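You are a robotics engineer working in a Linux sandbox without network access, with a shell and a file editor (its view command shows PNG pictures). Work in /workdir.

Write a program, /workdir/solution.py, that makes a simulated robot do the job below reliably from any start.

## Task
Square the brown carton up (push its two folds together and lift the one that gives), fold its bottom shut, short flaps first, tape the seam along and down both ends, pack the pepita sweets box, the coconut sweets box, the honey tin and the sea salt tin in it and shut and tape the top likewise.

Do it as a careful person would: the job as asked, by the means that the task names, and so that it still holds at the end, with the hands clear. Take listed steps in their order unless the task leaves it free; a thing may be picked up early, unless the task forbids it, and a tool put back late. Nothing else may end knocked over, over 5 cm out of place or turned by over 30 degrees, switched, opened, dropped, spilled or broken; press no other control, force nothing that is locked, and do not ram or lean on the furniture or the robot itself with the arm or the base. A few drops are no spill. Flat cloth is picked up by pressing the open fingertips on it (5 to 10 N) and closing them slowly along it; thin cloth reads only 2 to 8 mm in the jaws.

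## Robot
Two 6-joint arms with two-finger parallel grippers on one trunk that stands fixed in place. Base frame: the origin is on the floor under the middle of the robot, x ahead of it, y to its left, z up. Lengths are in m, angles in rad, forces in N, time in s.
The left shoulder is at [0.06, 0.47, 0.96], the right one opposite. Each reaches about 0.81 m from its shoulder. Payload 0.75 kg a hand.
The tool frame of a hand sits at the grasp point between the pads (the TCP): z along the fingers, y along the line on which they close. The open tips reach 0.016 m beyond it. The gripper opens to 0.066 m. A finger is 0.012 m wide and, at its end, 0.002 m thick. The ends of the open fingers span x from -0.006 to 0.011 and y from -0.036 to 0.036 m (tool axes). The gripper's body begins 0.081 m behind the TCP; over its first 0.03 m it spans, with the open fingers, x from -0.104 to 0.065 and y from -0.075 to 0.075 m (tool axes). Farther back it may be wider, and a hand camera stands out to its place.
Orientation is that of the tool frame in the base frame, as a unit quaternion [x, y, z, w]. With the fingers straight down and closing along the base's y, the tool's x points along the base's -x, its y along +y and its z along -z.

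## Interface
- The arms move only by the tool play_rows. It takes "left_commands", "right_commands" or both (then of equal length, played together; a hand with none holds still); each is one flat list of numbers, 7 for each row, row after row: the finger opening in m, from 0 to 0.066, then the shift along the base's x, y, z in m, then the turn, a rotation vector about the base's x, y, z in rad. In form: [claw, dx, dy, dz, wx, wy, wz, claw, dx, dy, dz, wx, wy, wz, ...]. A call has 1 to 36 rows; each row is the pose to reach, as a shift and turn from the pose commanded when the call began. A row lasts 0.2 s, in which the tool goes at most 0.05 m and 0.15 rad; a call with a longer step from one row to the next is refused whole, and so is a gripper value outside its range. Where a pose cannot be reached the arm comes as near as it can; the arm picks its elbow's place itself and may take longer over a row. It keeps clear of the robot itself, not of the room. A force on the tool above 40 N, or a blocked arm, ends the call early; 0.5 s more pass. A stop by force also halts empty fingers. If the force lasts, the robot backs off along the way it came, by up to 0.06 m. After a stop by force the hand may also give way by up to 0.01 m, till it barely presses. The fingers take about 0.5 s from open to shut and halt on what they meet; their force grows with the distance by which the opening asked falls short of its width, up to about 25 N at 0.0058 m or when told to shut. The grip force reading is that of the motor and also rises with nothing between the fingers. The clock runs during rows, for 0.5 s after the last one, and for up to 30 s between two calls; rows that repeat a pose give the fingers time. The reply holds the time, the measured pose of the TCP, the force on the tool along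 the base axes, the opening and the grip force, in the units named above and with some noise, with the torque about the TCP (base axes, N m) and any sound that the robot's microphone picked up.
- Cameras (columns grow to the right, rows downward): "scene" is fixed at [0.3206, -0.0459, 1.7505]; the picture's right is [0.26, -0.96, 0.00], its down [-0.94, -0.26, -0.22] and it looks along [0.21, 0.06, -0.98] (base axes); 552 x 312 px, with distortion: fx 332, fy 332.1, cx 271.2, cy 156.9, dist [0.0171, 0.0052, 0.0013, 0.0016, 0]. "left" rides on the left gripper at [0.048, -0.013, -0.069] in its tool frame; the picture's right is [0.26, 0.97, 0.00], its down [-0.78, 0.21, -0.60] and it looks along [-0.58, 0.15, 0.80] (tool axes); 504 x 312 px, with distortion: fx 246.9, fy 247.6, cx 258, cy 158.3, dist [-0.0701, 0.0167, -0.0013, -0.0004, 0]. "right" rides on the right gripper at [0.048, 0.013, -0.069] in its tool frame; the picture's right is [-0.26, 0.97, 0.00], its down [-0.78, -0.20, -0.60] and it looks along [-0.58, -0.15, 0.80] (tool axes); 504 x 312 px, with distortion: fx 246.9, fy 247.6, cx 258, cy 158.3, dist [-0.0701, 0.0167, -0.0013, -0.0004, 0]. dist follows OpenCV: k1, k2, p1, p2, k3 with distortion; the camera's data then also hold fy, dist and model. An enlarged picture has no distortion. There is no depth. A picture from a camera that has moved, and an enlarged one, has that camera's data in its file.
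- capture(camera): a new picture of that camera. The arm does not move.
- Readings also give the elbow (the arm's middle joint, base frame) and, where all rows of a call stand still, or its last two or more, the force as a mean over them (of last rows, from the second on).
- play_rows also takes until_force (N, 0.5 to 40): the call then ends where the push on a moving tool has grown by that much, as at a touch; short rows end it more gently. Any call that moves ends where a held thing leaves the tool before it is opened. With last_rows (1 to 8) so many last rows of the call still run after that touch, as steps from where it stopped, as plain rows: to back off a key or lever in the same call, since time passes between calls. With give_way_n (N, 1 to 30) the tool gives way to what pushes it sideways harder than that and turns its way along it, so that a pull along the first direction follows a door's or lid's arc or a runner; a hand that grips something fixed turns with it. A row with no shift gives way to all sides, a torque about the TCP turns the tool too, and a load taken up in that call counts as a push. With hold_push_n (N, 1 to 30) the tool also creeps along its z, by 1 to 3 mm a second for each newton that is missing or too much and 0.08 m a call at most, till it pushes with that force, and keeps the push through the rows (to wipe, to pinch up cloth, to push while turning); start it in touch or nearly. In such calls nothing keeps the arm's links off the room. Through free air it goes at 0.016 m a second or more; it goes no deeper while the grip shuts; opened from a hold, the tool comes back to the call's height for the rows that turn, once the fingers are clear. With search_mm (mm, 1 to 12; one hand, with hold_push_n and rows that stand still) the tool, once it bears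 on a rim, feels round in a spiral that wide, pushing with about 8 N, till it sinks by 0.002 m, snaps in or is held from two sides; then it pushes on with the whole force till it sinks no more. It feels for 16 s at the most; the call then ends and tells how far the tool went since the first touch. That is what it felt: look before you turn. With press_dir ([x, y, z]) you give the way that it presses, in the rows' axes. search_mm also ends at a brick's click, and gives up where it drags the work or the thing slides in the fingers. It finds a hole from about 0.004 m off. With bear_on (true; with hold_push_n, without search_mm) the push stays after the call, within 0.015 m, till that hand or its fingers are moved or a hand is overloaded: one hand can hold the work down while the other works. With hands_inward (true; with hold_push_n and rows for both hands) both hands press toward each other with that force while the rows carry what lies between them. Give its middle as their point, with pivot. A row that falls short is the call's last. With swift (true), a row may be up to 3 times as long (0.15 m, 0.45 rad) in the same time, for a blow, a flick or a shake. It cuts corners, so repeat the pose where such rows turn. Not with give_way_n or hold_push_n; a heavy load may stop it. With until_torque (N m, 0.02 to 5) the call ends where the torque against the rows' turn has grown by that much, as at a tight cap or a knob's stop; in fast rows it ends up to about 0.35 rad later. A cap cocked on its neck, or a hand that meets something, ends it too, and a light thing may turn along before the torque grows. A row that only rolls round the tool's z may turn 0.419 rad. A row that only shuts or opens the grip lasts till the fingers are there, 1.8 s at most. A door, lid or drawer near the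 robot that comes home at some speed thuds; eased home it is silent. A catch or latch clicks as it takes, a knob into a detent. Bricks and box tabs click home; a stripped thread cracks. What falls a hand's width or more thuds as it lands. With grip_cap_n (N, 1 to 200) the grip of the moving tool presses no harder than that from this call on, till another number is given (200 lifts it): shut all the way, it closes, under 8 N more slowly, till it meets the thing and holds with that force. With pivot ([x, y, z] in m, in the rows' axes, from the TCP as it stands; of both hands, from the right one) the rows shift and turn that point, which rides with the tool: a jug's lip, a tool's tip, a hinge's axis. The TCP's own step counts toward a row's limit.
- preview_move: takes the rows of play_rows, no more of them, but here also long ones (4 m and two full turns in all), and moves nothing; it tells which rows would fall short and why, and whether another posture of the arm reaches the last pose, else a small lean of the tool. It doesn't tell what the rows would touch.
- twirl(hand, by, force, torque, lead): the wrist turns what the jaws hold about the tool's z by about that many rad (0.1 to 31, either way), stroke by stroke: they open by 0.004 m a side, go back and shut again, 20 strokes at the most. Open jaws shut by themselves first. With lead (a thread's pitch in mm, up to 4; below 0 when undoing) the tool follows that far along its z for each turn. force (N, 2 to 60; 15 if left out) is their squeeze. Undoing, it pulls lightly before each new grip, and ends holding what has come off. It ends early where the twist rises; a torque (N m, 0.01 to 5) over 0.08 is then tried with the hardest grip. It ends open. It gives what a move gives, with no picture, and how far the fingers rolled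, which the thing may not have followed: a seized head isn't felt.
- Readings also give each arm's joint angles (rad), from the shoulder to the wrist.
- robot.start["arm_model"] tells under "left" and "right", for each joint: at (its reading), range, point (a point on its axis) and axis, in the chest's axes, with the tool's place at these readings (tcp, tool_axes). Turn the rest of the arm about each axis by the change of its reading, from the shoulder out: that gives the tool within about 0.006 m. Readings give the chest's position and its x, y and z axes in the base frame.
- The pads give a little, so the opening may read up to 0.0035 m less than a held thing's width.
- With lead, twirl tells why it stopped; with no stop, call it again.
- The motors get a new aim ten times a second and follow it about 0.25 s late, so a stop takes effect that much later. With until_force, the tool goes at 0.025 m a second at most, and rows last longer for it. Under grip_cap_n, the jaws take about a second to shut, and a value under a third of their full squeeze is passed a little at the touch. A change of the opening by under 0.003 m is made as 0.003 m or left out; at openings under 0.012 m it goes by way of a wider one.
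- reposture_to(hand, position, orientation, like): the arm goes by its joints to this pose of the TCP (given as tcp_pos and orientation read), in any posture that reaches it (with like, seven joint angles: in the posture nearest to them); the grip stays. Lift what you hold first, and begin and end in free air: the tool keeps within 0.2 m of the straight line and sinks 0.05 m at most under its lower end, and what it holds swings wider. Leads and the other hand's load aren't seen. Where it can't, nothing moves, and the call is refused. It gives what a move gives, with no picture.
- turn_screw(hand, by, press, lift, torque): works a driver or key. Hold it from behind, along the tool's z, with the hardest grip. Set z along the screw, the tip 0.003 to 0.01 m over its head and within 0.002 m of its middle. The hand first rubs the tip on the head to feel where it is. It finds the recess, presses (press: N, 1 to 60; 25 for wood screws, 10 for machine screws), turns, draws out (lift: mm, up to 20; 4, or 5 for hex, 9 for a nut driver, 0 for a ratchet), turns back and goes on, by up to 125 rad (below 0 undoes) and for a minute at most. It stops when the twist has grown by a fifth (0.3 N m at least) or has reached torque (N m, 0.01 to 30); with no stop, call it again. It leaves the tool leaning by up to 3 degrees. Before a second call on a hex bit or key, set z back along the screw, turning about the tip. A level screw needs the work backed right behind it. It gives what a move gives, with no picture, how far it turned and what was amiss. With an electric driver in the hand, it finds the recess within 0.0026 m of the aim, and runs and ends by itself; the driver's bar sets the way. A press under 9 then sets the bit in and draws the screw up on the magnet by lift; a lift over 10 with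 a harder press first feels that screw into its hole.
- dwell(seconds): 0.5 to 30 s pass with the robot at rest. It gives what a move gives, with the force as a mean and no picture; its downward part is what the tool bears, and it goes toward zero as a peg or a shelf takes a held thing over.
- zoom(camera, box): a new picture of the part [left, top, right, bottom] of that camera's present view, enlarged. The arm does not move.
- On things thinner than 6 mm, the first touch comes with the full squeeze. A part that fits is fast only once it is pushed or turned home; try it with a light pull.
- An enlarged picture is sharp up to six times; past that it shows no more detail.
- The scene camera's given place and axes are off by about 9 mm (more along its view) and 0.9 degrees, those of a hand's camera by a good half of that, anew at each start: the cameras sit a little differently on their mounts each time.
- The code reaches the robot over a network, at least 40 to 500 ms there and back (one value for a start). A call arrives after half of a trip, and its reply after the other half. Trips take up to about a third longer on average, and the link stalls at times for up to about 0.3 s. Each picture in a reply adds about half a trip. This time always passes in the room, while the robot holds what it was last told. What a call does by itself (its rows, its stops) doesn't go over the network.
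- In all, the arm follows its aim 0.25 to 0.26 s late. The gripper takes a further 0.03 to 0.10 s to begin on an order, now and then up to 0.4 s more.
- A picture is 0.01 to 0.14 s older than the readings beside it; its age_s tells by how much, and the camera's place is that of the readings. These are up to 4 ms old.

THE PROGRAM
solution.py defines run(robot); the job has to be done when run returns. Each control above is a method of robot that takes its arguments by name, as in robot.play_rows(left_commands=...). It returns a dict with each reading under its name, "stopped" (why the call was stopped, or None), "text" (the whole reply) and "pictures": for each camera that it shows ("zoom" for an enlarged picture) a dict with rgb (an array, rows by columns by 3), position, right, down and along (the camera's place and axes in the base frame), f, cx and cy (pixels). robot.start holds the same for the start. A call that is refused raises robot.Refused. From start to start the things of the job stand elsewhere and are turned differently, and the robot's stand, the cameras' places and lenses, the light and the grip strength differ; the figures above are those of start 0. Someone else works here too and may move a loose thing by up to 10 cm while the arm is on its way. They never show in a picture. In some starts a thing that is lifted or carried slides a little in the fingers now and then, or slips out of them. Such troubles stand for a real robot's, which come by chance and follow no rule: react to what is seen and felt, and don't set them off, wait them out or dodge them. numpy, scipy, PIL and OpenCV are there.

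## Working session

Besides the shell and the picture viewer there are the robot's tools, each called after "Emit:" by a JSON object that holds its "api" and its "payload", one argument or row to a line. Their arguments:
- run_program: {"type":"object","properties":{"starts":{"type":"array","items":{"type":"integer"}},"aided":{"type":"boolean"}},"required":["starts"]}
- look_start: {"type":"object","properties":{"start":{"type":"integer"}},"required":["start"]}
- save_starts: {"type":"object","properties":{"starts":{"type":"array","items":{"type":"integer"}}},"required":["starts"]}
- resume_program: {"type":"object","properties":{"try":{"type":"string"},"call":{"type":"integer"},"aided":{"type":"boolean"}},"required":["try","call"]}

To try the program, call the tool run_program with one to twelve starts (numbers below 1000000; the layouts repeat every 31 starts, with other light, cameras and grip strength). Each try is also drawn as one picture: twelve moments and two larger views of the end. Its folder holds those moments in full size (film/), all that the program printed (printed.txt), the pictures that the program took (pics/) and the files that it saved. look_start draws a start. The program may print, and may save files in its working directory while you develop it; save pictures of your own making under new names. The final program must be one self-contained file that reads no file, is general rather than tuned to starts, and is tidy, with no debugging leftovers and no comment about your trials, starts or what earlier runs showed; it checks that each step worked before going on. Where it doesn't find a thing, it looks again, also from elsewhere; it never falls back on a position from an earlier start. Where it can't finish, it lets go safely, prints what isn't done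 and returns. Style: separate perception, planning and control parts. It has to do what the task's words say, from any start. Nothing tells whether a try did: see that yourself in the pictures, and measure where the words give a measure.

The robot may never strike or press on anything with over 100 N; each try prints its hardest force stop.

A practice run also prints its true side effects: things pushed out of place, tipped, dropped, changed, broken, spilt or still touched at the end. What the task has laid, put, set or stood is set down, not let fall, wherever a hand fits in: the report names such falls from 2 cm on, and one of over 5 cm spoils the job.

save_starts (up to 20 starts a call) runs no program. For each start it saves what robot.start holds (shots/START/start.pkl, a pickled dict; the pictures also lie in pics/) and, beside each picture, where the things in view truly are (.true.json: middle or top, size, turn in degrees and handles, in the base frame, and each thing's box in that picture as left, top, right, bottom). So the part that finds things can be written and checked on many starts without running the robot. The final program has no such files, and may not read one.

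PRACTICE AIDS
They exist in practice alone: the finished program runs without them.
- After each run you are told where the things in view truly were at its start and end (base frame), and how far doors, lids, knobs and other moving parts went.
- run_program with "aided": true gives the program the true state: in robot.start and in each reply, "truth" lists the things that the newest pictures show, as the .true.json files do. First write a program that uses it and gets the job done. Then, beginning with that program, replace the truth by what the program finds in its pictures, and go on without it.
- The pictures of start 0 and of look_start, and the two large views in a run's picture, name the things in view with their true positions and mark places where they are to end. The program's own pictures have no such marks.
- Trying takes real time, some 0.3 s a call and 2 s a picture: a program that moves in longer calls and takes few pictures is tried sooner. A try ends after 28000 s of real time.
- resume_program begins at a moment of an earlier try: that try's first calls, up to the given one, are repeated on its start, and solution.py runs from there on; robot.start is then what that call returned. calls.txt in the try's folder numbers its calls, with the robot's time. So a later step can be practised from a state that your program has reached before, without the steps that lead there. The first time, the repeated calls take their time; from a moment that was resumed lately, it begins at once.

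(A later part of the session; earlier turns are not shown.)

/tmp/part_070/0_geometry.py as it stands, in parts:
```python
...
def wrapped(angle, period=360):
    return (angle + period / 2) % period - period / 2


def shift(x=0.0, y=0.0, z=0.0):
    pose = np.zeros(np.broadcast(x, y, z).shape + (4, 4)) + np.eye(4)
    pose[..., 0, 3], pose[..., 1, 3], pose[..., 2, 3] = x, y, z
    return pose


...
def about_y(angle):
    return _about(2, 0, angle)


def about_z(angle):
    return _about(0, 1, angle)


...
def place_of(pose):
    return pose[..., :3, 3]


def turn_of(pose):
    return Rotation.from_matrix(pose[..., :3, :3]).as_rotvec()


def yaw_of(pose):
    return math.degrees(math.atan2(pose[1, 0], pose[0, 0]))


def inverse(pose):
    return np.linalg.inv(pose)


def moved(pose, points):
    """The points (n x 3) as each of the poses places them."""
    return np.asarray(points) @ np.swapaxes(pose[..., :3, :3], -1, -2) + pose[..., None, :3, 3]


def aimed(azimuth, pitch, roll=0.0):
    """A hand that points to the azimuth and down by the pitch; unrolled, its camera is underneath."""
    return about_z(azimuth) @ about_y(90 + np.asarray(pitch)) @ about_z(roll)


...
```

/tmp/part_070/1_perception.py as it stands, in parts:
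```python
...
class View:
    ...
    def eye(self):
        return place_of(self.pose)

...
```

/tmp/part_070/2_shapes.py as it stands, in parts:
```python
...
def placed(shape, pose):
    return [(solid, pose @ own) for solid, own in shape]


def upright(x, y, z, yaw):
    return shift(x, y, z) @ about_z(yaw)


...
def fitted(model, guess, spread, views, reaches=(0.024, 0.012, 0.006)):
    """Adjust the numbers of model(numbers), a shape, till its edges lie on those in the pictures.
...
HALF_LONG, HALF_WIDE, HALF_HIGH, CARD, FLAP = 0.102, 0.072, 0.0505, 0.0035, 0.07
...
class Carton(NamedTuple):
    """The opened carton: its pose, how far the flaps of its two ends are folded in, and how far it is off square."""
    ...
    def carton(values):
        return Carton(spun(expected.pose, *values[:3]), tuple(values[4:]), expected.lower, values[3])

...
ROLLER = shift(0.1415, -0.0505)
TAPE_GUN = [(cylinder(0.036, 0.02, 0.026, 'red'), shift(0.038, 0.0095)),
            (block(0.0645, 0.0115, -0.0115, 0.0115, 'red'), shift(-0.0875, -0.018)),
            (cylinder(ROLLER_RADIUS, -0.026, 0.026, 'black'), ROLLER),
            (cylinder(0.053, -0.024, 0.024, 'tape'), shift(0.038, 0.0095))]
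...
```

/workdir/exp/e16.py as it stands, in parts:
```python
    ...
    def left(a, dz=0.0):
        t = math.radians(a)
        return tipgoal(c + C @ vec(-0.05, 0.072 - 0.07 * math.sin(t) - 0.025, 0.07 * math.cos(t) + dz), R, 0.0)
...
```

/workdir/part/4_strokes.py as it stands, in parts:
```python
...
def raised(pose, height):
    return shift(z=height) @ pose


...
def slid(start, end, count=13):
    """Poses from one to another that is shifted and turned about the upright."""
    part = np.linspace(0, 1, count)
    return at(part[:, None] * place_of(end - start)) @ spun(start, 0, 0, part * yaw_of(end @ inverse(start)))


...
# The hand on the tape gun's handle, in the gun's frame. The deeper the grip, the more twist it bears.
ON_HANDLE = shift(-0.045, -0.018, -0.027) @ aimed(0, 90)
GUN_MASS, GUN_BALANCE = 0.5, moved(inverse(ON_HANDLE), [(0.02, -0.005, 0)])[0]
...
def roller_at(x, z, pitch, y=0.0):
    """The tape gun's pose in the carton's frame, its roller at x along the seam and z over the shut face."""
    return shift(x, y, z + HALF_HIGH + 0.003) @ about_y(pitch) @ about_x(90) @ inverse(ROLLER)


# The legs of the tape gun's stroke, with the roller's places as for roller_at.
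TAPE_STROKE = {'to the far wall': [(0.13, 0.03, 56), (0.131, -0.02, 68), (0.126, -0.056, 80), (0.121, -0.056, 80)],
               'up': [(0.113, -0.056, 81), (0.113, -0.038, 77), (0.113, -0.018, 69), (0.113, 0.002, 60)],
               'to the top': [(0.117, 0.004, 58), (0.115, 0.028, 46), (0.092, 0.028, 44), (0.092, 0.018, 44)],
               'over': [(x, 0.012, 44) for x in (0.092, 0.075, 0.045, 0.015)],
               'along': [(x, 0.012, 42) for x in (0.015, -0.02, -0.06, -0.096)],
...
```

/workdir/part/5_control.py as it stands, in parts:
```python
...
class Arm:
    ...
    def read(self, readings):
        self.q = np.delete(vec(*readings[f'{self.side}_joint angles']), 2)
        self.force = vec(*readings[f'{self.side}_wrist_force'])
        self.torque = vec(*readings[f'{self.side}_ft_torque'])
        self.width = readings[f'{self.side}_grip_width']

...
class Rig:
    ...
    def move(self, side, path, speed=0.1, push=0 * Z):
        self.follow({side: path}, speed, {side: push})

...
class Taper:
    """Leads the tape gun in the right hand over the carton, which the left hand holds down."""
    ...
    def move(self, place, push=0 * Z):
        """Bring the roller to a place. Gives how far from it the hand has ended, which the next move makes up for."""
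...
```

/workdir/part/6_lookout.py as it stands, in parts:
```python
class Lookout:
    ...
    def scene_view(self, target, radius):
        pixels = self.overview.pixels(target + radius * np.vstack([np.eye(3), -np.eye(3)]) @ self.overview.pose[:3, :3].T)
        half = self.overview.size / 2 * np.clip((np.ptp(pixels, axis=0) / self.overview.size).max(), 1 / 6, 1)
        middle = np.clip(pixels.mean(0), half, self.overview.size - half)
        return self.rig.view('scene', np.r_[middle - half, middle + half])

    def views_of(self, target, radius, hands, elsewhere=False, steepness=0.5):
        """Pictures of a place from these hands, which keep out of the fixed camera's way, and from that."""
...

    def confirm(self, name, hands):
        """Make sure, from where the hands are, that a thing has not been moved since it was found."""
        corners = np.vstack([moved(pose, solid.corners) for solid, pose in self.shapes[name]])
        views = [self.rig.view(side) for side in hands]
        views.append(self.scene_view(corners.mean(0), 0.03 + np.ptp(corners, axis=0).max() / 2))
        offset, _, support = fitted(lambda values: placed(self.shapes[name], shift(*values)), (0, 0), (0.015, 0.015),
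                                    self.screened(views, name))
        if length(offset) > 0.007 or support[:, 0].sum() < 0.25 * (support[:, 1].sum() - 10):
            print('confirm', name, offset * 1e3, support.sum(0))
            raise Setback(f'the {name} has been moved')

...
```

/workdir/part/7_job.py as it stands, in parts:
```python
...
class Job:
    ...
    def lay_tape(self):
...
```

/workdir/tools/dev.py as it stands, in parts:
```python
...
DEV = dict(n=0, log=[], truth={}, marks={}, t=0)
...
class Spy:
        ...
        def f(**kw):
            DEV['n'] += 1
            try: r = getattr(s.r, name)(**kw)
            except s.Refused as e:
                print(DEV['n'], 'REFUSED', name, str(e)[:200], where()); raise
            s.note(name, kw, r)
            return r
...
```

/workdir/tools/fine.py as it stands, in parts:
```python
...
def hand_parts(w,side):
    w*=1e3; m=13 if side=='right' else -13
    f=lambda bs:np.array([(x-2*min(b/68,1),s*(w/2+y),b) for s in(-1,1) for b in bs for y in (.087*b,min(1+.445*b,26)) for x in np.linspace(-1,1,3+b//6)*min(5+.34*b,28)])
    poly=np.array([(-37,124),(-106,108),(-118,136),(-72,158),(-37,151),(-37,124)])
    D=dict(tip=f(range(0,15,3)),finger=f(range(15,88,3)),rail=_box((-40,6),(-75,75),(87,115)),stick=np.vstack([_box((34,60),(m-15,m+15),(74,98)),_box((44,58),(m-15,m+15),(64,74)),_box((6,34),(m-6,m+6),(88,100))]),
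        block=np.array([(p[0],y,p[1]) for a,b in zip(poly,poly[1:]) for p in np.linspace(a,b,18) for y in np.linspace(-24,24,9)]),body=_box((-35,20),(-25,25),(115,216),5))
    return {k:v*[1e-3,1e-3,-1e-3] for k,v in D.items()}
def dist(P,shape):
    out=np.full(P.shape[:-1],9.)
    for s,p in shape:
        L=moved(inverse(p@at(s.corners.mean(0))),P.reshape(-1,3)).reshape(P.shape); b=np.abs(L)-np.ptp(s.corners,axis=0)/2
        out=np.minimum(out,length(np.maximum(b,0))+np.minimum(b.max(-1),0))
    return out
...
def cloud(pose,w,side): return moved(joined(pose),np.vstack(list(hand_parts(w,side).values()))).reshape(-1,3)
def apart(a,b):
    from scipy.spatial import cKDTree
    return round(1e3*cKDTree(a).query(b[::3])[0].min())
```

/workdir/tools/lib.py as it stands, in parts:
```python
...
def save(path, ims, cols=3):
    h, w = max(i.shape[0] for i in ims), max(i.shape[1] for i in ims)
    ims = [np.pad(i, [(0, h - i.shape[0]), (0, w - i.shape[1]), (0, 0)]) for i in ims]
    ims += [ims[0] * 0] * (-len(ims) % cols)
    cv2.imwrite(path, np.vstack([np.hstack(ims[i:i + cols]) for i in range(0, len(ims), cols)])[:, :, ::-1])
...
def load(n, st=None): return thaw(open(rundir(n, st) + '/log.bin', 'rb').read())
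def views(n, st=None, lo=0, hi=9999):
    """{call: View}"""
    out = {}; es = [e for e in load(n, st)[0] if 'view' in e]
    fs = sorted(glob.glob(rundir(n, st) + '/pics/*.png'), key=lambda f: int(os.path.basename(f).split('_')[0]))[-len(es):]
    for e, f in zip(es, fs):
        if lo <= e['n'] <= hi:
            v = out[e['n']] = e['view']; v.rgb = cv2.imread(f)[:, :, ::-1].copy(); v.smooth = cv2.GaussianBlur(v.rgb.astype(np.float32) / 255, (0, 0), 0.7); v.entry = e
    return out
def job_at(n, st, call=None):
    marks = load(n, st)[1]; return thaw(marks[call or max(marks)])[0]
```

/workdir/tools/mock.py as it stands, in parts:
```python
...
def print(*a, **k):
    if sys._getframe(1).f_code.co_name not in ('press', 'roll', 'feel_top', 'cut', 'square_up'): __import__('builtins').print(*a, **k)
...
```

```bash
cd /workdir; head -c 3000 runs/072_start9/printed.txt | sed 's/KBF=90//; s/FBF=90//; s/LBF=90//; s/RBF=90//' | cut -c1-200; cat tools/trace.py
```

```text
confirm sea salt tin [ 4.196 -3.952] [  2.467 138.   ]
554 SETBACK the sea salt tin has been moved attempt:1791>pack:2133>take:2115>grasp:1821>confirm
Setback: the sea salt tin has been moved
581 SETBACK stopped in row 7 (right hand): the held thing left the tool; the commanded pose is now the measured one attempt:1791>pack:2135>move
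Setback: stopped in row 7 (right hand): the held thing left the tool; the commanded pose is now the measured one
612 low 0.0530  KTF=-1  FTF=1  LW=88  [0 0 0] [-2  1 -2] [-1 -2  0] [-1  0  1]
612 sea  [57 31 42] -53 seen [ -9 225   0]
packed 0.70 622 sea  [65 31 28] -50 seen [61 31 10]
622 t900 pack the sea carton [ 0.563 -0.301  0.784] yaw 15.1 sk -3 fl [ 1  1  0 -1] | true [ 0.537 -0.237  0.782] 15.0  KTF=-1  FTF=1  LW=88 
665 SETBACK stopped in row 8 (right hand): the held thing left the tool; the commanded pose is now the measured one attempt:1791>pack:2135>move
Setback: stopped in row 8 (right hand): the held thing left the tool; the commanded pose is now the measured one
700 low 0.0493  KTF=-1  FTF=1  LW=88  [1 0 0] [ 0 -2  3] [-5 -1  1] [1 1 1]
700 coco [19 23 38] -90 seen [-20 247   0]
packed 0.65 710 coco [13 22 26] -89 seen [ 9 21 10]
710 t1021 pack the coc carton [ 0.565 -0.3    0.784] yaw 14.7 sk -2 fl [ 0  1  0 -1] | true [ 0.54  -0.235  0.782] 14.0  KTF=-1   LW=88 
765 low 0.0474  KTF=-2   LW=88  [ 1 -1  0] [-2 -2 -4] [-2  0  3] [-1  3  0]
765 pepi [-42  21  40] 89 seen [-29 229   0]
packed 0.75 775 pepi [-46  24  22] -88 seen [-50  23  10]
775 t1111 pack the pep carton [ 0.569 -0.299  0.784] yaw 14.4 sk -2 fl [ 0  2  1 -2] | true [ 0.544 -0.235  0.782] 14.0  KTF=-2   LW=88 
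800 t1146 moved carton [ 0.529 -0.1    0.784] yaw -18.3 sk -3 fl [ 0  1  0 -1] | true [ 0.547 -0.035  0.782] -19.0  KTF=-2   LW=88 
824 t1177 creased carton [ 0.529 -0.1    0.784] yaw -18.3 sk -2 fl [45  1  0 -1] | true [ 0.547 -0.035  0.782] -19.0  KTF=-2   LW=88  RTF=43
848 t1206 creased carton [ 0.527 -0.098  0.784] yaw -18.7 sk -3 fl [43  1 47 -1] | true [ 0.546 -0.034  0.782] -19.0  KTF=-2   LTF=45 LW=88  RTF=43
860 SETBACK stopped in row 2 (right hand): the held thing left the tool; the commanded pose is now the measured one attempt:1791>seal:2109>fold_short_flaps:1992>nip_near_flap:1975>grip
862 nipped 0.0146  KTF=-2  LTF=150 LW=88  RTF=43 [ 0 -1  0] [-2  2 -1] [-1  2 -2] [-1  5  5]
872 t1241 nipped carton [ 0.529 -0.096  0.784] yaw -19.9 sk -3 fl [44  1 90 -1] | true [ 0.548 -0.032  0.782] -20.0  KTF=-1   LTF=90 LW=88  RTF=43
907 SETBACK a flap has jammed attempt:1791>seal:2110>fold_long_flaps:2006>fold_long:1949>bear_down:1946
Setback: a flap has jammed
950 SETBACK a flap has jammed attempt:1791>seal:2110>fold_long_flaps:2006>fold_long:1949>bear_down:1946
Setback: a flap
#!/usr/bin/env python3
"""trace RUN[/START] LO HI : per call: carton shift since LO (mm, deg), flap angles, force + position error of the hands that moved"""
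exec(open('/workdir/tools/lib.py').read())
log = load(*map(int, sys.argv[1].split('/')))[0]; lo, hi = map(int, sys.argv[2:4]); first = None; last = {}
for e in log:
    if not lo <= e['n'] <= hi or 'view' in e: continue
    T = {t['name'].replace('brown carton ', ''): t for t in e.get('truth', [])}; c = T.get('brown carton'); out = '%d' % e['n']
    if c:
        p = vec(*c['centre']) + .072 * about_z(c['yaw'])[:3, 1]; now = np.r_[p * 1e3, c['yaw']]; first = now if first is None else first
        out += ' %s' % np.r_[(now - first)[:3], wrapped(now[3] - first[3])].round().astype(int)
    out += ' ' + ' '.join(''.join(w[0] for w in n.replace('back', 'K').split()).upper()[:2] + '%d' % round(t['now']) for n, t in sorted(T.items()) if 'now' in t and abs(t['now']) > 2.5 and ('flap' in n or n == 'left wall'))
    for s, (g, p, push, o) in e.get('arms', {}).items():
        if s in last and np.allclose(last[s][0], g) and np.allclose(last[s][1], push) and length(place_of(p - last[s][2])) < .002: continue
        last[s] = g, push, p; out += ' %s f%s e%s' % (s[0].upper(), np.round(e[s + '_wrist_force']).astype(int), (place_of(p - g) * 1e3).round().astype(int))
    print(' '.join((out + ' ' + str(e.get('heard', ''))).replace('[ ', '[').split()))
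```

View /workdir/runs/072_start9/film.png

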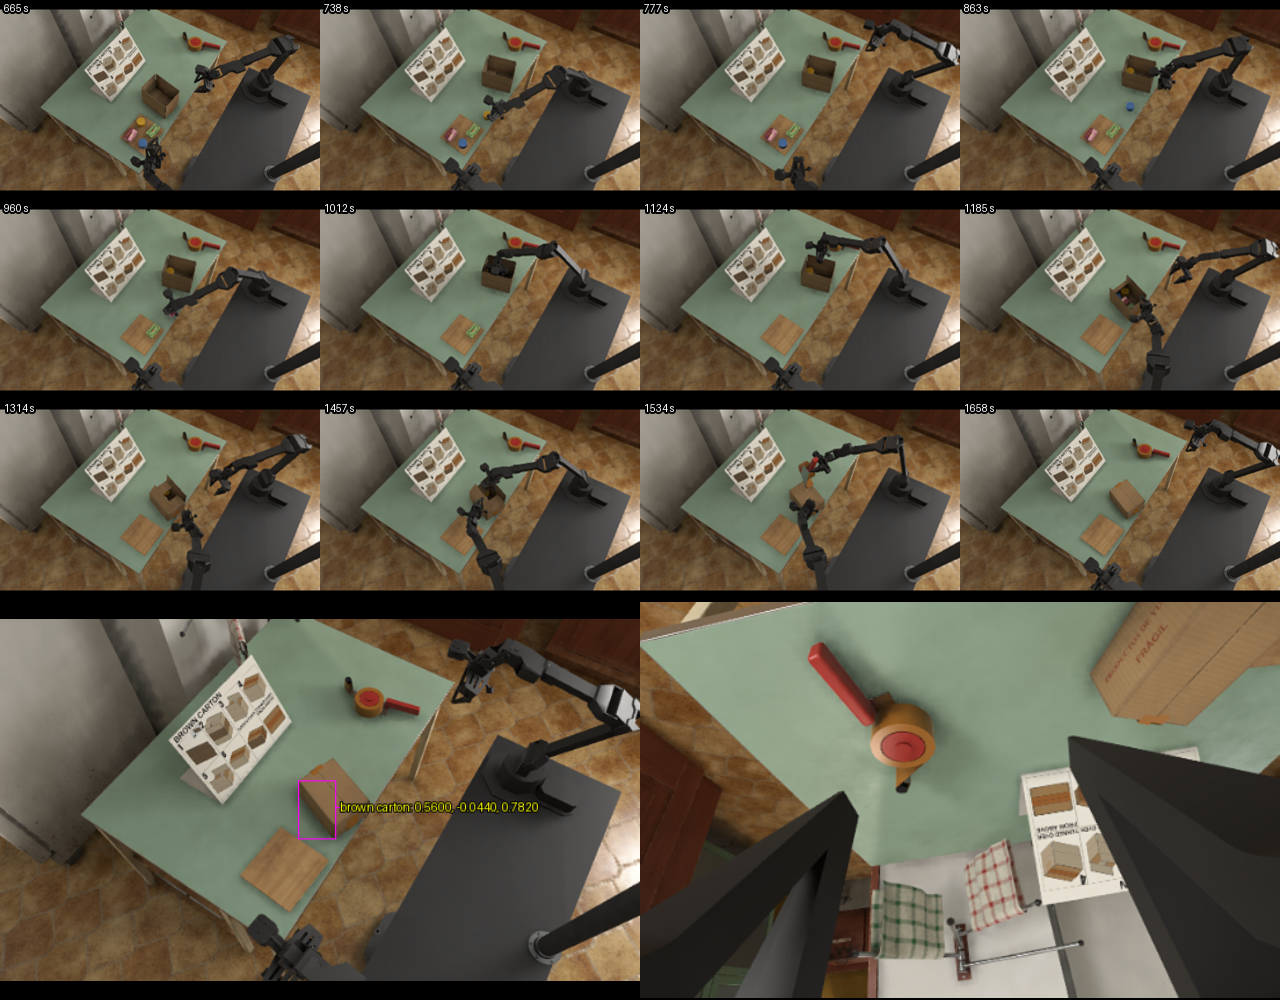

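```bash
cd /workdir; cat > /tmp/v.py <<'E'
exec(open('/workdir/tools/lib.py').read())
log=load(72,9)[0]
for e in log:
    for n,lo,hi in (('sea salt tin',580,584),('coconut sweets box',664,668)):
        if lo<=e['n']<=hi: print(e['n'],e['t'],[(t['centre'],t['yaw']) for t in e.get('truth',[]) if t['name']==n],e['right_tcp_pos'],e['right_grip_width'],e['right_grip_force'],e.get('heard'))
j=job_at(72,9,1075); C=inverse(j.carton.pose)
for e in log:
    if 1078<=e['n']<=1100 and 'arms' in e:
        g,p,push,o=e['arms']['right']; f=lambda p:(place_of(shift(z=-HALF_HIGH-.003)@C@p@inverse(ON_HANDLE)@ROLLER)*1e3).round()
        print(e['n'],f(g),f(p),np.round(e['right_joint angles'],2)[[1,3,4,5,6]],(C[:3,:3]@e['right_wrist_force']).round(),e.get('heard',''))
E
python3 /tmp/v.py; tools/trace.py 72/9 880 908
```

```text
580 844.2 [([0.501, -0.078, 0.751], 66.0)] [0.5014, -0.0807, 0.7743] 0.0533 15.0 None
581 846.9 [([0.493, -0.089, 0.751], 62.0)] [0.5013, -0.0814, 0.8662] 0.0074 0.0 None
582 847.8 [([0.493, -0.089, 0.751], 62.0)] [0.5008, -0.0816, 0.8662] 0.0 0.2 None
583 848.6 [([0.493, -0.089, 0.751], 62.0)] [0.5008, -0.0816, 0.8663] 0.0 0.1 None
584 849.9 [([0.493, -0.089, 0.751], 62.0)] [0.5033, -0.0808, 0.8702] 0.0 0.1 None
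664 959.7 [([0.475, -0.067, 0.75], 159.0)] [0.4872, -0.0735, 0.7749] 0.0493 8.9 None
665 962.4 [([0.477, -0.07, 0.75], 156.0)] [0.484, -0.0735, 0.8759] 0.0257 0.0 None
666 963.3 [([0.477, -0.07, 0.75], 156.0)] [0.4836, -0.0733, 0.8763] 0.0093 0.1 None
667 964.1 [([0.477, -0.07, 0.75], 156.0)] [0.4833, -0.0743, 0.8765] 0.0 17.8 None
668 965.1 [([0.477, -0.07, 0.75], 156.0)] [0.4855, -0.0717, 0.8807] 0.0 18.9 None
1078 [ 42. -47.  28.] [ 37. -47.  20.] [0.47 1.65 1.93 1.03 0.73] [-0. -0. -6.] 
1079 [133.  -1.  34.] [130.  -2.  34.] [0.6  1.42 1.9  0.96 0.43] [-3. -1. -3.] 
1080 [134.   0. -20.] [133.  -1. -19.] [0.77 1.26 1.88 1.   0.64] [-3. -3. -4.] 
1081 [128.   1. -58.] [127.  -0. -56.] [0.92 1.09 1.85 1.03 0.88] [-3. -3. -3.] 
1082 [122.   1. -59.] [121.   1. -61.] [0.92 1.11 1.86 1.03 0.87] [ 3.  2. -5.] 
1083 [114.  -0. -57.] [105.   5. -64.] [0.9  1.15 1.87 1.03 0.86] [ 8.  3. -6.] rip
1084 [108.  -4. -52.] [102.   3. -60.] [0.89 1.16 1.87 1.03 0.88] [ 7.  4. -7.] 
1085 [101.  -6. -50.] [ 96.  -1. -58.] [0.88 1.18 1.87 1.03 0.91] [ 7.  3. -6.] 
1086 [ 92.  -6. -49.] [ 89.  -3. -56.] [0.87 1.18 1.87 1.04 0.95] [ 7.  2. -6.] 
1087 [ 86.  -5. -48.] [ 83.  -2. -53.] [0.87 1.18 1.87 1.04 0.99] [ 3. -1. -5.] 
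1088 [ 79.  -4. -49.] [ 78.  -1. -50.] [0.87 1.17 1.87 1.04 1.03] [ 2. -3. -3.] 
1089 [ 79.  -4. -36.] [ 77.  -2. -44.] [0.82 1.24 1.89 1.02 0.95] [ 8.  3. -6.] snap, rip
1090 [ 79.  -3. -17.] [ 76.  -1. -25.] [0.72 1.36 1.93 1.   0.77] [ 8.  3. -6.] rip
1091 [81. -3. -1.] [69.  7. -1.] [0.63 1.46 1.96 0.98 0.59] [ 5.  2. -3.] rip
1092 [118.  -7.   4.] [115.  -6.   3.] [0.62 1.49 1.97 0.99 0.36] [ 2.  2. -4.] 
1093 [117.  -3.  28.] [115.  -3.  21.] [0.56 1.6  2.04 0.97 0.08] [ 3.  3. -5.] 
1094 [94. -1. 31.] [91. -1. 24.] [ 0.51  1.7   2.11  0.96 -0.03] [ 2.  3. -6.] 
1095 [95. -2. 22.] [92.  0. 23.] [ 0.52  1.7   2.12  0.97 -0.05] [-1.  0. -3.] 
1096 [95. -1. 11.] [94.  0. 10.] [ 0.55  1.7   2.14  0.99 -0.1 ] [1. 0. 2.] 
1097 [93. -1.  9.] [97. -5.  5.] [ 0.55  1.7   2.14  0.98 -0.08] [ 2. -0. -0.] 
1098 [86.  1.  7.] [97. -6.  4.] [ 0.55  1.7   2.15  0.98 -0.08] [ 4.  1. -1.] 
1099 [77.  3.  4.] [93. -9. -3.] [ 0.55  1.72  2.17  0.97 -0.07] [ 6.  1. -2.] 
1100 [57.  6.  4.] [64.  1. -1.] [ 0.52  1.76  2.21  0.96 -0.1 ] [3. 1. 0.] 
880 [0 0 0 0] KB90 FB90 LB90 LT90 LW88 RT43 L f[0 -1 -2] e[-2 1 -1] R f[0 0 2] e[0 2 1]
881 [0 0 0 0] KB90 FB90 LB90 LT90 LW88 RT43 R f[1 2 0] e[0 -3 -4]
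882 [0 0 0 0] KB90 FB90 LB90 LT90 LW88 RT43 R f[-2 0 -1] e[0 -2 -1]
885 [0 0 0 0] KB90 LB90 LT90 LW88 RB90 RT43 L f[0 2 1] e[-2 -1 2]
886 [0 0 0 0] KB90 LB90 LT90 LW88 RB90 RT43 R f[-1 0 1] e[2 -1 4]
887 [0 0 0 0] KB90 LB90 LT90 LW88 RB90 RT48 R f[0 0 1] e[2 -3 2]
888 [0 0 0 0] KB90 LB90 LT90 LW88 RB90 RT60 R f[0 -1 2] e[2 -4 5]
889 [0 0 0 0] KB90 LB90 LT90 LW88 RB90 RT76 R f[-4 -4 2] e[2 -3 3]
890 [0 0 0 0] KB90 LB90 LT90 LW88 RB90 RT90 R f[-2 -2 3] e[1 -2 3]
891 [0 0 0 0] KB90 LB90 LT90 LW88 RB90 RT92 R f[-4 -4 3] e[1 -2 0]
892 [0 0 0 0] KB90 LB90 LT90 LW88 RB90 RT93
893 [0 0 0 0] KB90 LB90 LT90 LW88 RB90 RT94 L f[2 -2 -2] e[-2 -1 -2] R f[4 2 3] e[2 -1 -2]
894 [0 0 0 0] KB90 LB90 LT90 LW88 RB90 RT94 L f[0 0 -2] e[3 1 -2]
895 [0 0 0 0] KB90 LB90 LT90 LW88 RB90 RT94 L f[0 -1 -1] e[1 0 -1]
896 [0 0 0 0] KB90 LB90 LT90 LW88 RB90 RT94 L f[-2 2 1] e[1 3 2]
897 [0 0 0 0] KB90 LB90 LT90 LW88 RB90 RT94 L f[-2 2 0] e[2 1 1]
898 [0 0 0 0] KB90 LB90 LT90 LW88 RB90 RT94 L f[0 -1 0] e[-2 -4 2]
899 [0 0 0 0] KB90 LB90 LT90 LW88 RB90 RT94 L f[-1 0 1] e[-2 0 -2]
900 [0 0 0 0] KB90 LB90 LT90 LW88 RB90 RT94 L f[-2 1 1] e[-2 1 -3]
901 [0 0 0 0] KB90 LB90 LT90 LW88 RB90 RT94 L f[-1 1 7] e[-1 1 1]
902 [0 0 0 0] KB90 FT30 LB90 LT90 LW88 RB90 RT94 L f[-1 2 8] e[-1 -1 -1]
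903 [0 0 0 0] KB90 FT44 LB90 LT90 LW88 RB90 RT94 L f[1 3 5] e[0 0 -1]
904 [0 0 0 0] KB90 FT60 LB90 LT90 LW88 RB90 RT94 L f[-1 4 4] e[0 0 -3]
905 [1 -2 0 0] KB90 FT70 LB90 LT90 LW88 RB90 RT94 L f[-4 8 9] e[2 1 4]
906 [4 -7 0 0] KB90 FT70 LB90 LT90 LW88 RB90 RT94 L f[-7 8 19] e[7 0 22]
907 [4 -7 0 0] KB90 FT70 LB90 LT90 LW88 RB90 RT94 L f[-3 6 20] e[7 -1 21]
908 [2 -1 0 -1] KB90 FT39 LB90 LT90 LW88 RB90 RT94 L f[1 -2 -2] e[-1 1 -3] R f[0 1 2] e[-4 6 -2]
```

```bash
cd /workdir; cat > /tmp/v.py <<'E'
exec(open('/workdir/tools/fine.py').read())
log=load(72,9)[0]
j=job_at(72,9,1075); C=inverse(j.carton.pose)
for e in log:
    if 1094<=e['n']<=1114 and 'arms' in e:
        g,p,push,o=e['arms']['right']; f=lambda p:(place_of(shift(z=-HALF_HIGH-.003)@C@p@inverse(ON_HANDLE)@ROLLER)*1e3).round().astype(int)
        T={t['name']:t for t in e['truth']}
        print(e['n'],f(g),f(p),(C[:3,:3]@place_of(p-g)*1e3).round().astype(int),np.degrees(C[:3,:3]@turn_of(p@inverse(g))).round(1),(C[:3,:3]@e['right_wrist_force']).round().astype(int),(C[:3,:3]@e['right_ft_torque']).round(1),(C[:3,:3]@e['left_wrist_force']).round().astype(int),[t['now'] for n,t in T.items() if 'top flap' in n],T.get('red tape gun',{}).get('centre'))
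e=[e for e in log if e['n']==906][0]; p=inverse(job_at(72,9,872).carton.pose)@e['arms']['left'][1]; print('left az',math.degrees(math.atan2(p[1,2],p[0,2])))
c=Carton(np.eye(4),(94,70,90,0)); print({k:round(1e3*dist(moved(p,v),c.shape).min()) for k,v in hand_parts(0,'left').items()}, apart(cloud(e['arms']['left'][1],0,'left'),cloud(e['arms']['right'][1],.055,'right')))
E
python3 /tmp/v.py
```

```text
1094 [94 -1 31] [91 -1 24] [-1  2 -6] [-0.5  0.7  0.2] [ 2  3 -6] [0.  0.3 0. ] [ 2 -1 14] [90.0, 89.4, 90.3, 90.0] [0.565, -0.121, 0.994]
1095 [95 -2 22] [92  0 23] [-2  1  1] [0.1 0.2 0.3] [-1  0 -3] [-0.   0.3 -0.1] [ 3 -1 13] [90.0, 89.4, 90.3, 90.0] [0.564, -0.121, 0.993]
1096 [95 -1 11] [94  0 10] [-2  1 -2] [ 0.1 -0.3  0.2] [1 0 2] [ 0.  -0.5  0. ] [ 5 -3 13] [90.1, 89.6, 90.3, 90.0] [0.565, -0.121, 0.979]
1097 [93 -1  9] [97 -5  5] [ 3 -2 -5] [-0.4 -0.5 -0.4] [2 0 0] [ 0.1 -0.6  0.1] [ 2 -2 13] [90.1, 89.6, 90.4, 90.0] [0.569, -0.126, 0.976]
1098 [86  1  7] [97 -6  4] [ 9 -4 -5] [-0.3 -0.6 -1. ] [ 4  1 -1] [ 0.1 -0.5  0.2] [ 2 -1 14] [90.1, 89.6, 90.4, 90.0] [0.571, -0.127, 0.976]
1099 [77  3  4] [93 -9 -3] [15 -7 -8] [-0.8 -0.6 -1.9] [ 6  1 -2] [ 0.1 -0.7  0.1] [ 2 -1 14] [90.1, 89.6, 90.4, 90.0] [0.571, -0.128, 0.973]
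1100 [57  6  4] [64  1 -1] [ 7 -2 -6] [-0.8 -0.5 -0.6] [3 1 0] [-0.1 -0.4 -0. ] [ 5 -3 13] [90.1, 89.7, 90.4, 90.0] [0.55, -0.109, 0.976]
1101 [56  3  2] [56  4  0] [-2  1 -4] [-0.2 -0.6  0.4] [1 3 0] [-0.  -0.4  0.1] [ 4 -2 13] [90.1, 89.7, 90.4, 90.0] [0.545, -0.106, 0.978]
1102 [58  0 -1] [57  2 -1] [-3  1 -1] [ 0.1 -0.7  0.4] [-3 -1  1] [-0.  -0.3 -0.1] [ 4 -3 14] [90.1, 90.4, 90.4, 90.0] [0.549, -0.111, 0.979]
1103 [53 -1 -5] [57  1  0] [-1  1  2] [ 0.3 -1.6  0.3] [-1 -1  4] [-0.  -0.6  0. ] [ 4 -2 12] [90.1, 90.4, 90.4, 90.0] [0.552, -0.113, 0.981]
1104 [69 -1 -5] [78 -4 -4] [ 6 -3 -1] [ 0.2 -1.  -0.7] [1 0 2] [ 0.1 -0.7  0.1] [ 2 -1 14] [90.1, 90.3, 90.4, 90.0] [0.572, -0.125, 0.976]
1105 [48  2 -5] [64 -9 -9] [15 -6 -5] [-0.6 -0.7 -1.7] [ 5  2 -1] [ 0.1 -0.8  0. ] [ 2  0 14] [90.1, 90.3, 90.4, 90.0] [0.561, -0.121, 0.975]
1106 [11  5 -5] [14  2 -6] [ 2 -1 -3] [-0.5 -0.5 -0.2] [2 1 0] [ 0.  -0.5  0. ] [ 4 -3 14] [90.1, 90.3, 90.4, 90.0] [0.52, -0.093, 0.977]
1107 [16  2 -5] [15  2 -6] [-3  0 -1] [-0.2 -0.4  0.2] [-2 -1  1] [ 0.  -0.3  0. ] [ 4 -2 14] [90.1, 90.3, 90.4, 90.0] [0.521, -0.096, 0.978]
1108 [15  1 -8] [16  3 -5] [-3  1  1] [ 0.2 -1.1  0.3] [-2 -2  3] [-0.1 -0.5 -0. ] [ 3 -2 13] [90.1, 90.3, 90.4, 90.0] [0.524, -0.098, 0.979]
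1109 [15  0 -9] [16  2 -5] [-3  1  2] [ 0.4 -1.3  0.5] [-1  0  3] [ 0.1 -0.6  0.1] [ 4 -3 12] [90.1, 90.3, 90.4, 90.0] [0.525, -0.099, 0.98]
1110 [46 -1 -9] [45  2 -4] [-3  1  3] [ 0.5 -0.9  0.6] [-2 -2  6] [ 0.1 -0.6 -0.1] [ 4 -3 13] [90.1, 90.3, 90.4, 90.0] [0.553, -0.11, 0.98]
1111 [16 -1 -9] [22 -2 -5] [ 3 -1  2] [ 0. -1. -0.] [3 2 2] [ 0.1 -0.7  0.1] [ 3 -1 13] [90.1, 90.3, 90.4, 90.0] [0.529, -0.103, 0.98]
1112 [-18   0  -9] [-12   1  -5] [2 0 3] [ 0.3 -1.3 -0.1] [3 2 2] [ 0.1 -0.7  0. ] [ 2 -2 13] [90.1, 90.3, 90.4, 90.0] [0.499, -0.089, 0.98]
1113 [11  0 -9] [12  4 -5] [-3  2  3] [ 0.4 -1.2  0.6] [-2 -2  4] [ 0.  -0.6 -0. ] [ 4 -2 14] [90.1, 90.3, 90.4, 90.0] [0.522, -0.095, 0.98]
1114 [-16  -1  -9] [-10   0  -5] [2 0 2] [ 0.4 -1.2 -0. ] [2 2 2] [ 0.1 -0.7  0.1] [ 3 -1 14] [90.1, 90.3, 90.4, 90.0] [0.5, -0.09, 0.98]
left az -51.47180977199386
{'tip': 2, 'finger': 0, 'rail': -1, 'stick': 24, 'block': 63, 'body': 44} 21
```

```bash
cd /workdir; cat > /tmp/v.py <<'E'
exec(open('/workdir/tools/lib.py').read())
V=views(72,9,1140); W=views(70,9,405,418)
save('/tmp/a.png',[v.rgb for v in list(V.values())[-3:]+list(W.values())[-3:]])
for r,lo,hi,m in ((70,338,372,332),(72,1083,1091,1075),(72,1115,1130,1075)):
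  C=inverse(job_at(r,9,m).carton.pose)
  for e in load(r,9)[0]:
    T={t['name']:t for t in e.get('truth',[])}
    if lo<=e['n']<=hi and 'red tape gun' in T and (e.get('heard') or e['n']>1120):
        t=T['brown carton']; K=upright(*t['centre'],t['yaw'])@shift(y=.072 if r==70 else -.072); K=upright(*place_of(K),wrapped(t['yaw'],180)); p=e['arms']['right'][1]
        print(e['n'],(moved(inverse(K),[T['red tape gun']['centre']])[0]*1e3).round(),(place_of(C@p@inverse(ON_HANDLE))*1e3).round(),wrapped(T['red tape gun']['yaw']-t['yaw'],180),(C[:3,:3]@e['right_wrist_force']).round().astype(int),e.get('heard',''))
E
python3 /tmp/v.py
```

```text
346 [130.  -2. 157.] [122.  -0. 155.] 7.0 [10  2 -5] rip
348 [110.  -2. 185.] [102.  -1. 184.] 5.0 [11  2 -5] rip
350 [ 80.   5. 208.] [ 72.   5. 203.] 6.0 [ 7  2 -2] rip
362 [ 12.  -3. 197.] [  8.  -1. 202.] 6.0 [3 1 2] rip
363 [-21.  -3. 196.] [-25.   1. 200.] 2.0 [2 1 1] rip
365 [-47.  -5. 197.] [-51.  -0. 199.] 0.0 [3 2 1] rip
1083 [140.   6. 139.] [135.   6. 137.] 9.0 [ 8  3 -6] rip
1089 [132.  -1. 159.] [120.  -1. 153.] 7.0 [ 8  3 -6] snap, rip
1090 [112.  -0. 183.] [100.  -0. 177.] 5.0 [ 8  3 -6] rip
1091 [ 80.   7. 210.] [ 69.   7. 203.] 5.0 [ 5  2 -3] rip
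1121 [-46.   6. 196.] [-59.  -1. 191.] 14.0 [2 2 2] 
1122 [-77.   5. 195.] [-89.  -2. 189.] 13.0 [4 1 1] snap
1123 [-125.    8.  194.] [-139.    2.  186.] 10.0 [1 2 0] 
1124 [-103.   11.  200.] [-112.    8.  197.] 11.0 [-6 -3  8] 
1125 [-110.    0.  198.] [-122.   -4.  193.] 10.0 [2 2 2] 
1126 [-153.    3.  197.] [-166.   -1.  191.] 10.0 [2 3 4] 
1127 [-127.    5.  197.] [-140.    1.  192.] 11.0 [-3 -2  5] 
1128 [-150.    4.  196.] [-162.   -1.  191.] 10.0 [2 2 3] 
1129 [-163.    6.  197.] [-173.    1.  199.] 9.0 [ 1  1 -4] 
1130 [-203.    4.  187.] [-213.   -1.  189.] 9.0 [ 1  1 -4] 
```

View /tmp/a.png

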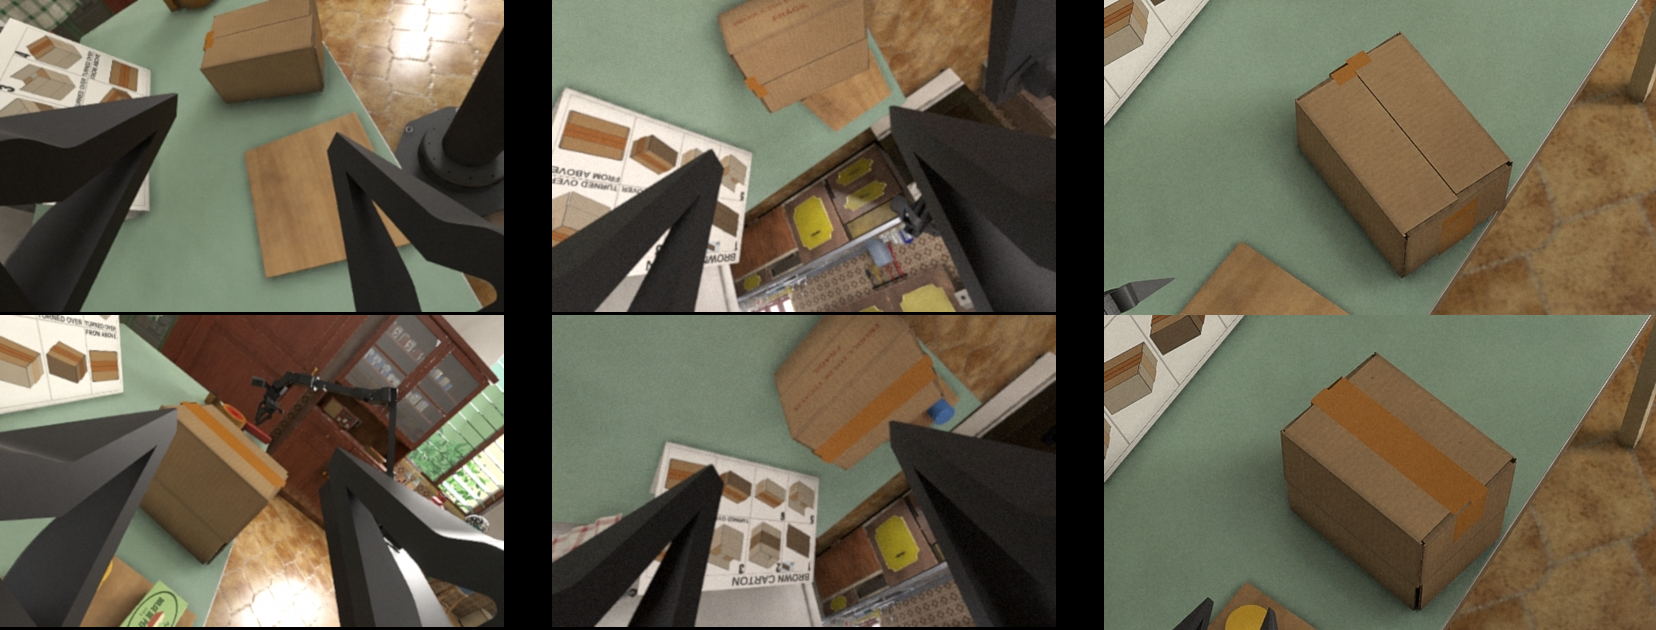

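```bash
cd /workdir; python3 - <<'E'
p='/workdir/part/6_lookout.py'; s=open(p).read()
s=s.replace('''    def confirm(self''','''    def held_gun(self, expected):
        """The pose of the tape gun in the right hand, in whose fingers it may have swivelled or slid."""
        def pose(values):
            return expected @ IN_FINGERS @ about_y(values[0]) @ about_z(values[1]) @ shift(*values[2:]) @ inverse(IN_FINGERS)

        view = self.scene_view(place_of(expected), 0.12)
        values, _, support = fitted(lambda values: placed(TAPE_GUN, pose(values)), np.zeros(5), (5, 2, 0.003, 0.002, 0.003),
                                    [view])
        view.sight = expected, values, support
        return pose(values) if support[:, 0].sum() > 0.25 * support[:, 1].sum() + 5 else expected

    def confirm(self''')
open(p,'w').write(s)
p='/workdir/part/4_strokes.py'; s=open(p).read()
s=s.replace("ON_HANDLE = shift(-0.045, -0.018, -0.027) @ aimed(0, 90)","IN_FINGERS = shift(-0.045, -0.018)\nON_HANDLE = IN_FINGERS @ shift(z=-0.027) @ aimed(0, 90)")
s=s.replace("(0.126, -0.056, 80), (0.121, -0.056, 80)","(0.126, -0.044, 80), (0.121, -0.044, 80)").replace("(0.113, -0.056, 81), (0.113, -0.038, 77), (0.113, -0.018, 69)","(0.113, -0.042, 81), (0.113, -0.028, 76), (0.113, -0.013, 69)")
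s=s.replace("(0.092, 0.028, 44), (0.092, 0.018, 44)","(0.072, 0.028, 44), (0.072, 0.018, 44)").replace("(0.092, 0.075, 0.045, 0.015)","(0.072, 0.045, 0.015)")
open(p,'w').write(s)
E
cat > exp/t1.py <<'E'


def main(job):
    def sight():
        a = job.right; G = job.lookout.held_gun(a.pose @ inverse(ON_HANDLE)); v = DEV['log'][-1]['view']; T = DEV['truth']
        print('\n  sight', DEV['n'], (v.sight[1] * [1, 1, 1e3, 1e3, 1e3]).round(1), v.sight[2].sum(0).round(), 'roller', (place_of(inverse(job.carton.pose) @ G @ ROLLER) * 1e3 - [0, 0, 53.5]).round(), 'yaw %.0f true %.0f' % (yaw_of(G), T['red tape gun']['yaw']), end=' ')
    press, fly = Taper.press, Taper.fly
    Taper.press = lambda *a: (press(*a), sight())[0]
    Taper.fly = lambda *a: (fly(*a), sight())[0]
    job.lay_tape()
    job.rig.move('left', raised(job.left.goal, 0.06))
    job.rig.move('right', job.carton.pose @ shift(y=-0.15) @ roller_at(-0.04, 0.05, 62) @ ON_HANDLE)
    job.lookout.views_of(place_of(job.carton.pose), 0.13, ['left'])
E
tools/mk exp/t1.py 72/9:1075
```

```text
(no output)
```

Emit:
{"api": "resume_program", "payload": {
  "try": "072_start9",
  "call": 1075,
  "aided": true
}}

```text
start 9: the program ran to its end; ended at 1550 s after 8 calls; force stops 2, the hardest at 40 N; side effects: pc cocada on the floor; pc salt on the floor; pc salt was dropped, not set down; pc cocada was dropped, not set down; picture: runs/073_start9/film.png
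truly, at the start (base frame, m): pepita sweets box middle [0.494, 0.118, 0.753], turned 83.0 degrees; brown carton inside top [0.504, -0.182, 0.803], turned -85.0 degrees; coconut sweets box middle [0.596, 0.217, 0.758], turned 91.0 degrees; honey tin middle [0.59, 0.112, 0.759], turned 87.0 degrees; sea salt tin middle [0.5, 0.223, 0.759], turned 87.0 degrees; brown carton left bottom flap middle [0.464, -0.155, 0.738], turned to 0.0 degrees (shut 90.0, open 0.0); brown carton front bottom flap middle [0.462, -0.185, 0.732], turned to 0.0 degrees (shut 90.0, open 0.0); brown carton left wall middle [0.546, -0.148, 0.738], turned to 2.0 degrees (shut 90.0, open 0.0); brown carton back bottom flap middle [0.474, -0.325, 0.741], turned to 0.0 degrees (shut 90.0, open 0.0); brown carton back wall middle [0.56, -0.318, 0.741], turned to 178.0 degrees (shut 90.0, open 0.0); brown carton left top flap middle [0.628, -0.142, 0.738], turned to 0.0 degrees (shut 90.0, open 0.0); brown carton front top flap middle [0.634, -0.171, 0.732], turned to 0.0 degrees (shut 90.0, open 0.0)
truly, at the end (base frame, m): brown carton middle [0.546, -0.061, 0.782], turned 24.0 degrees; pepita sweets box middle [0.528, -0.119, 0.752], turned -70.0 degrees; coconut sweets box middle [0.525, 0.269, 0.02], turned 148.0 degrees; honey tin middle [0.657, -0.13, 0.758], turned 13.0 degrees; sea salt tin middle [0.292, -0.092, 0.021], turned -125.0 degrees; brown carton front top flap middle [0.546, -0.062, 0.869], turned to 1.5 degrees (shut 90.0, open 0.0); brown carton left top flap middle [0.509, -0.155, 0.853], turned to 49.0 degrees (shut 90.0, open 0.0); brown carton left wall middle [0.484, -0.167, 0.782], turned to 87.7 degrees (shut 90.0, open 0.0); brown carton left bottom flap middle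 [0.516, -0.151, 0.735], turned to 89.7 degrees (shut 90.0, open 0.0); brown carton back bottom flap middle [0.595, -0.158, 0.732], turned to 90.0 degrees (shut 90.0, open 0.0); brown carton right top flap middle [0.644, -0.097, 0.849], turned to 55.3 degrees (shut 90.0, open 0.0); brown carton right bottom flap middle [0.638, -0.1, 0.735], turned to 89.7 degrees (shut 90.0, open 0.0); brown carton back wall middle [0.609, -0.19, 0.782], turned to 92.3 degrees (shut 90.0, open 0.0); brown carton back top flap middle [0.609, -0.19, 0.869], turned to 1.5 degrees (shut 90.0, open 0.0); parts board middle [0.545, 0.165, 0.734], turned 87.0 degrees; red tape gun middle [0.577, -0.668, 0.759], turned 13.0 degrees
truly, parts that move: brown carton left bottom flap turns from 90 (shut) to 0 (open) degrees: 0 at the start, 0 to 89.9 on the way, 89.7 at the end; brown carton front bottom flap turns from 90 (shut) to 0 (open) degrees: 0 at the start, 0 to 90.2 on the way, 90 at the end; brown carton left wall turns from 90 (shut) to 0 (open) degrees: 2 at the start, 2 to 87.7 on the way, 87.7 at the end; brown carton back bottom flap turns from 90 (shut) to 0 (open) degrees: 0 at the start, 0 to 90.2 on the way, 90 at the end; brown carton back wall turns from 90 (shut) to 0 (open) degrees: 178 at the start, 92.3 to 178 on the way, 92.3 at the end; brown carton left top flap turns from 90 (shut) to 0 (open) degrees: 0 at the start, 0 to 85.6 on the way, 49 at the end; brown carton front top flap turns from 90 (shut) to 0 (open) degrees: 0 at the start, 0 to 1.7 on the way, 1.5 at the end; brown carton back top flap turns from 90 (shut) to 0 (open) degrees: -1.3 at the start, -4.9 to 6.8 on the way, 1.5 at the end

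  sight 1077 [ 1.4 -0.1  0.1 -0.1 -0.2] [  3. 118.] roller [ 263. -432.  100.] yaw -79 true -18 felt 45.8 0.0 
  sight 1080 [ 0.6  0.1  0.   0.  -0.2] [ 2. 92.] roller [ 245. -419.  153.] yaw -74 true -18 1083 SETBACK right hand out of reach, approached as far as the arm can lay_tape:2060>fly>move

calls 1083 t 1550.1
```

```bash
cd /workdir; tools/mk exp/t1.py 70/9:332
```

```text
(no output)
```

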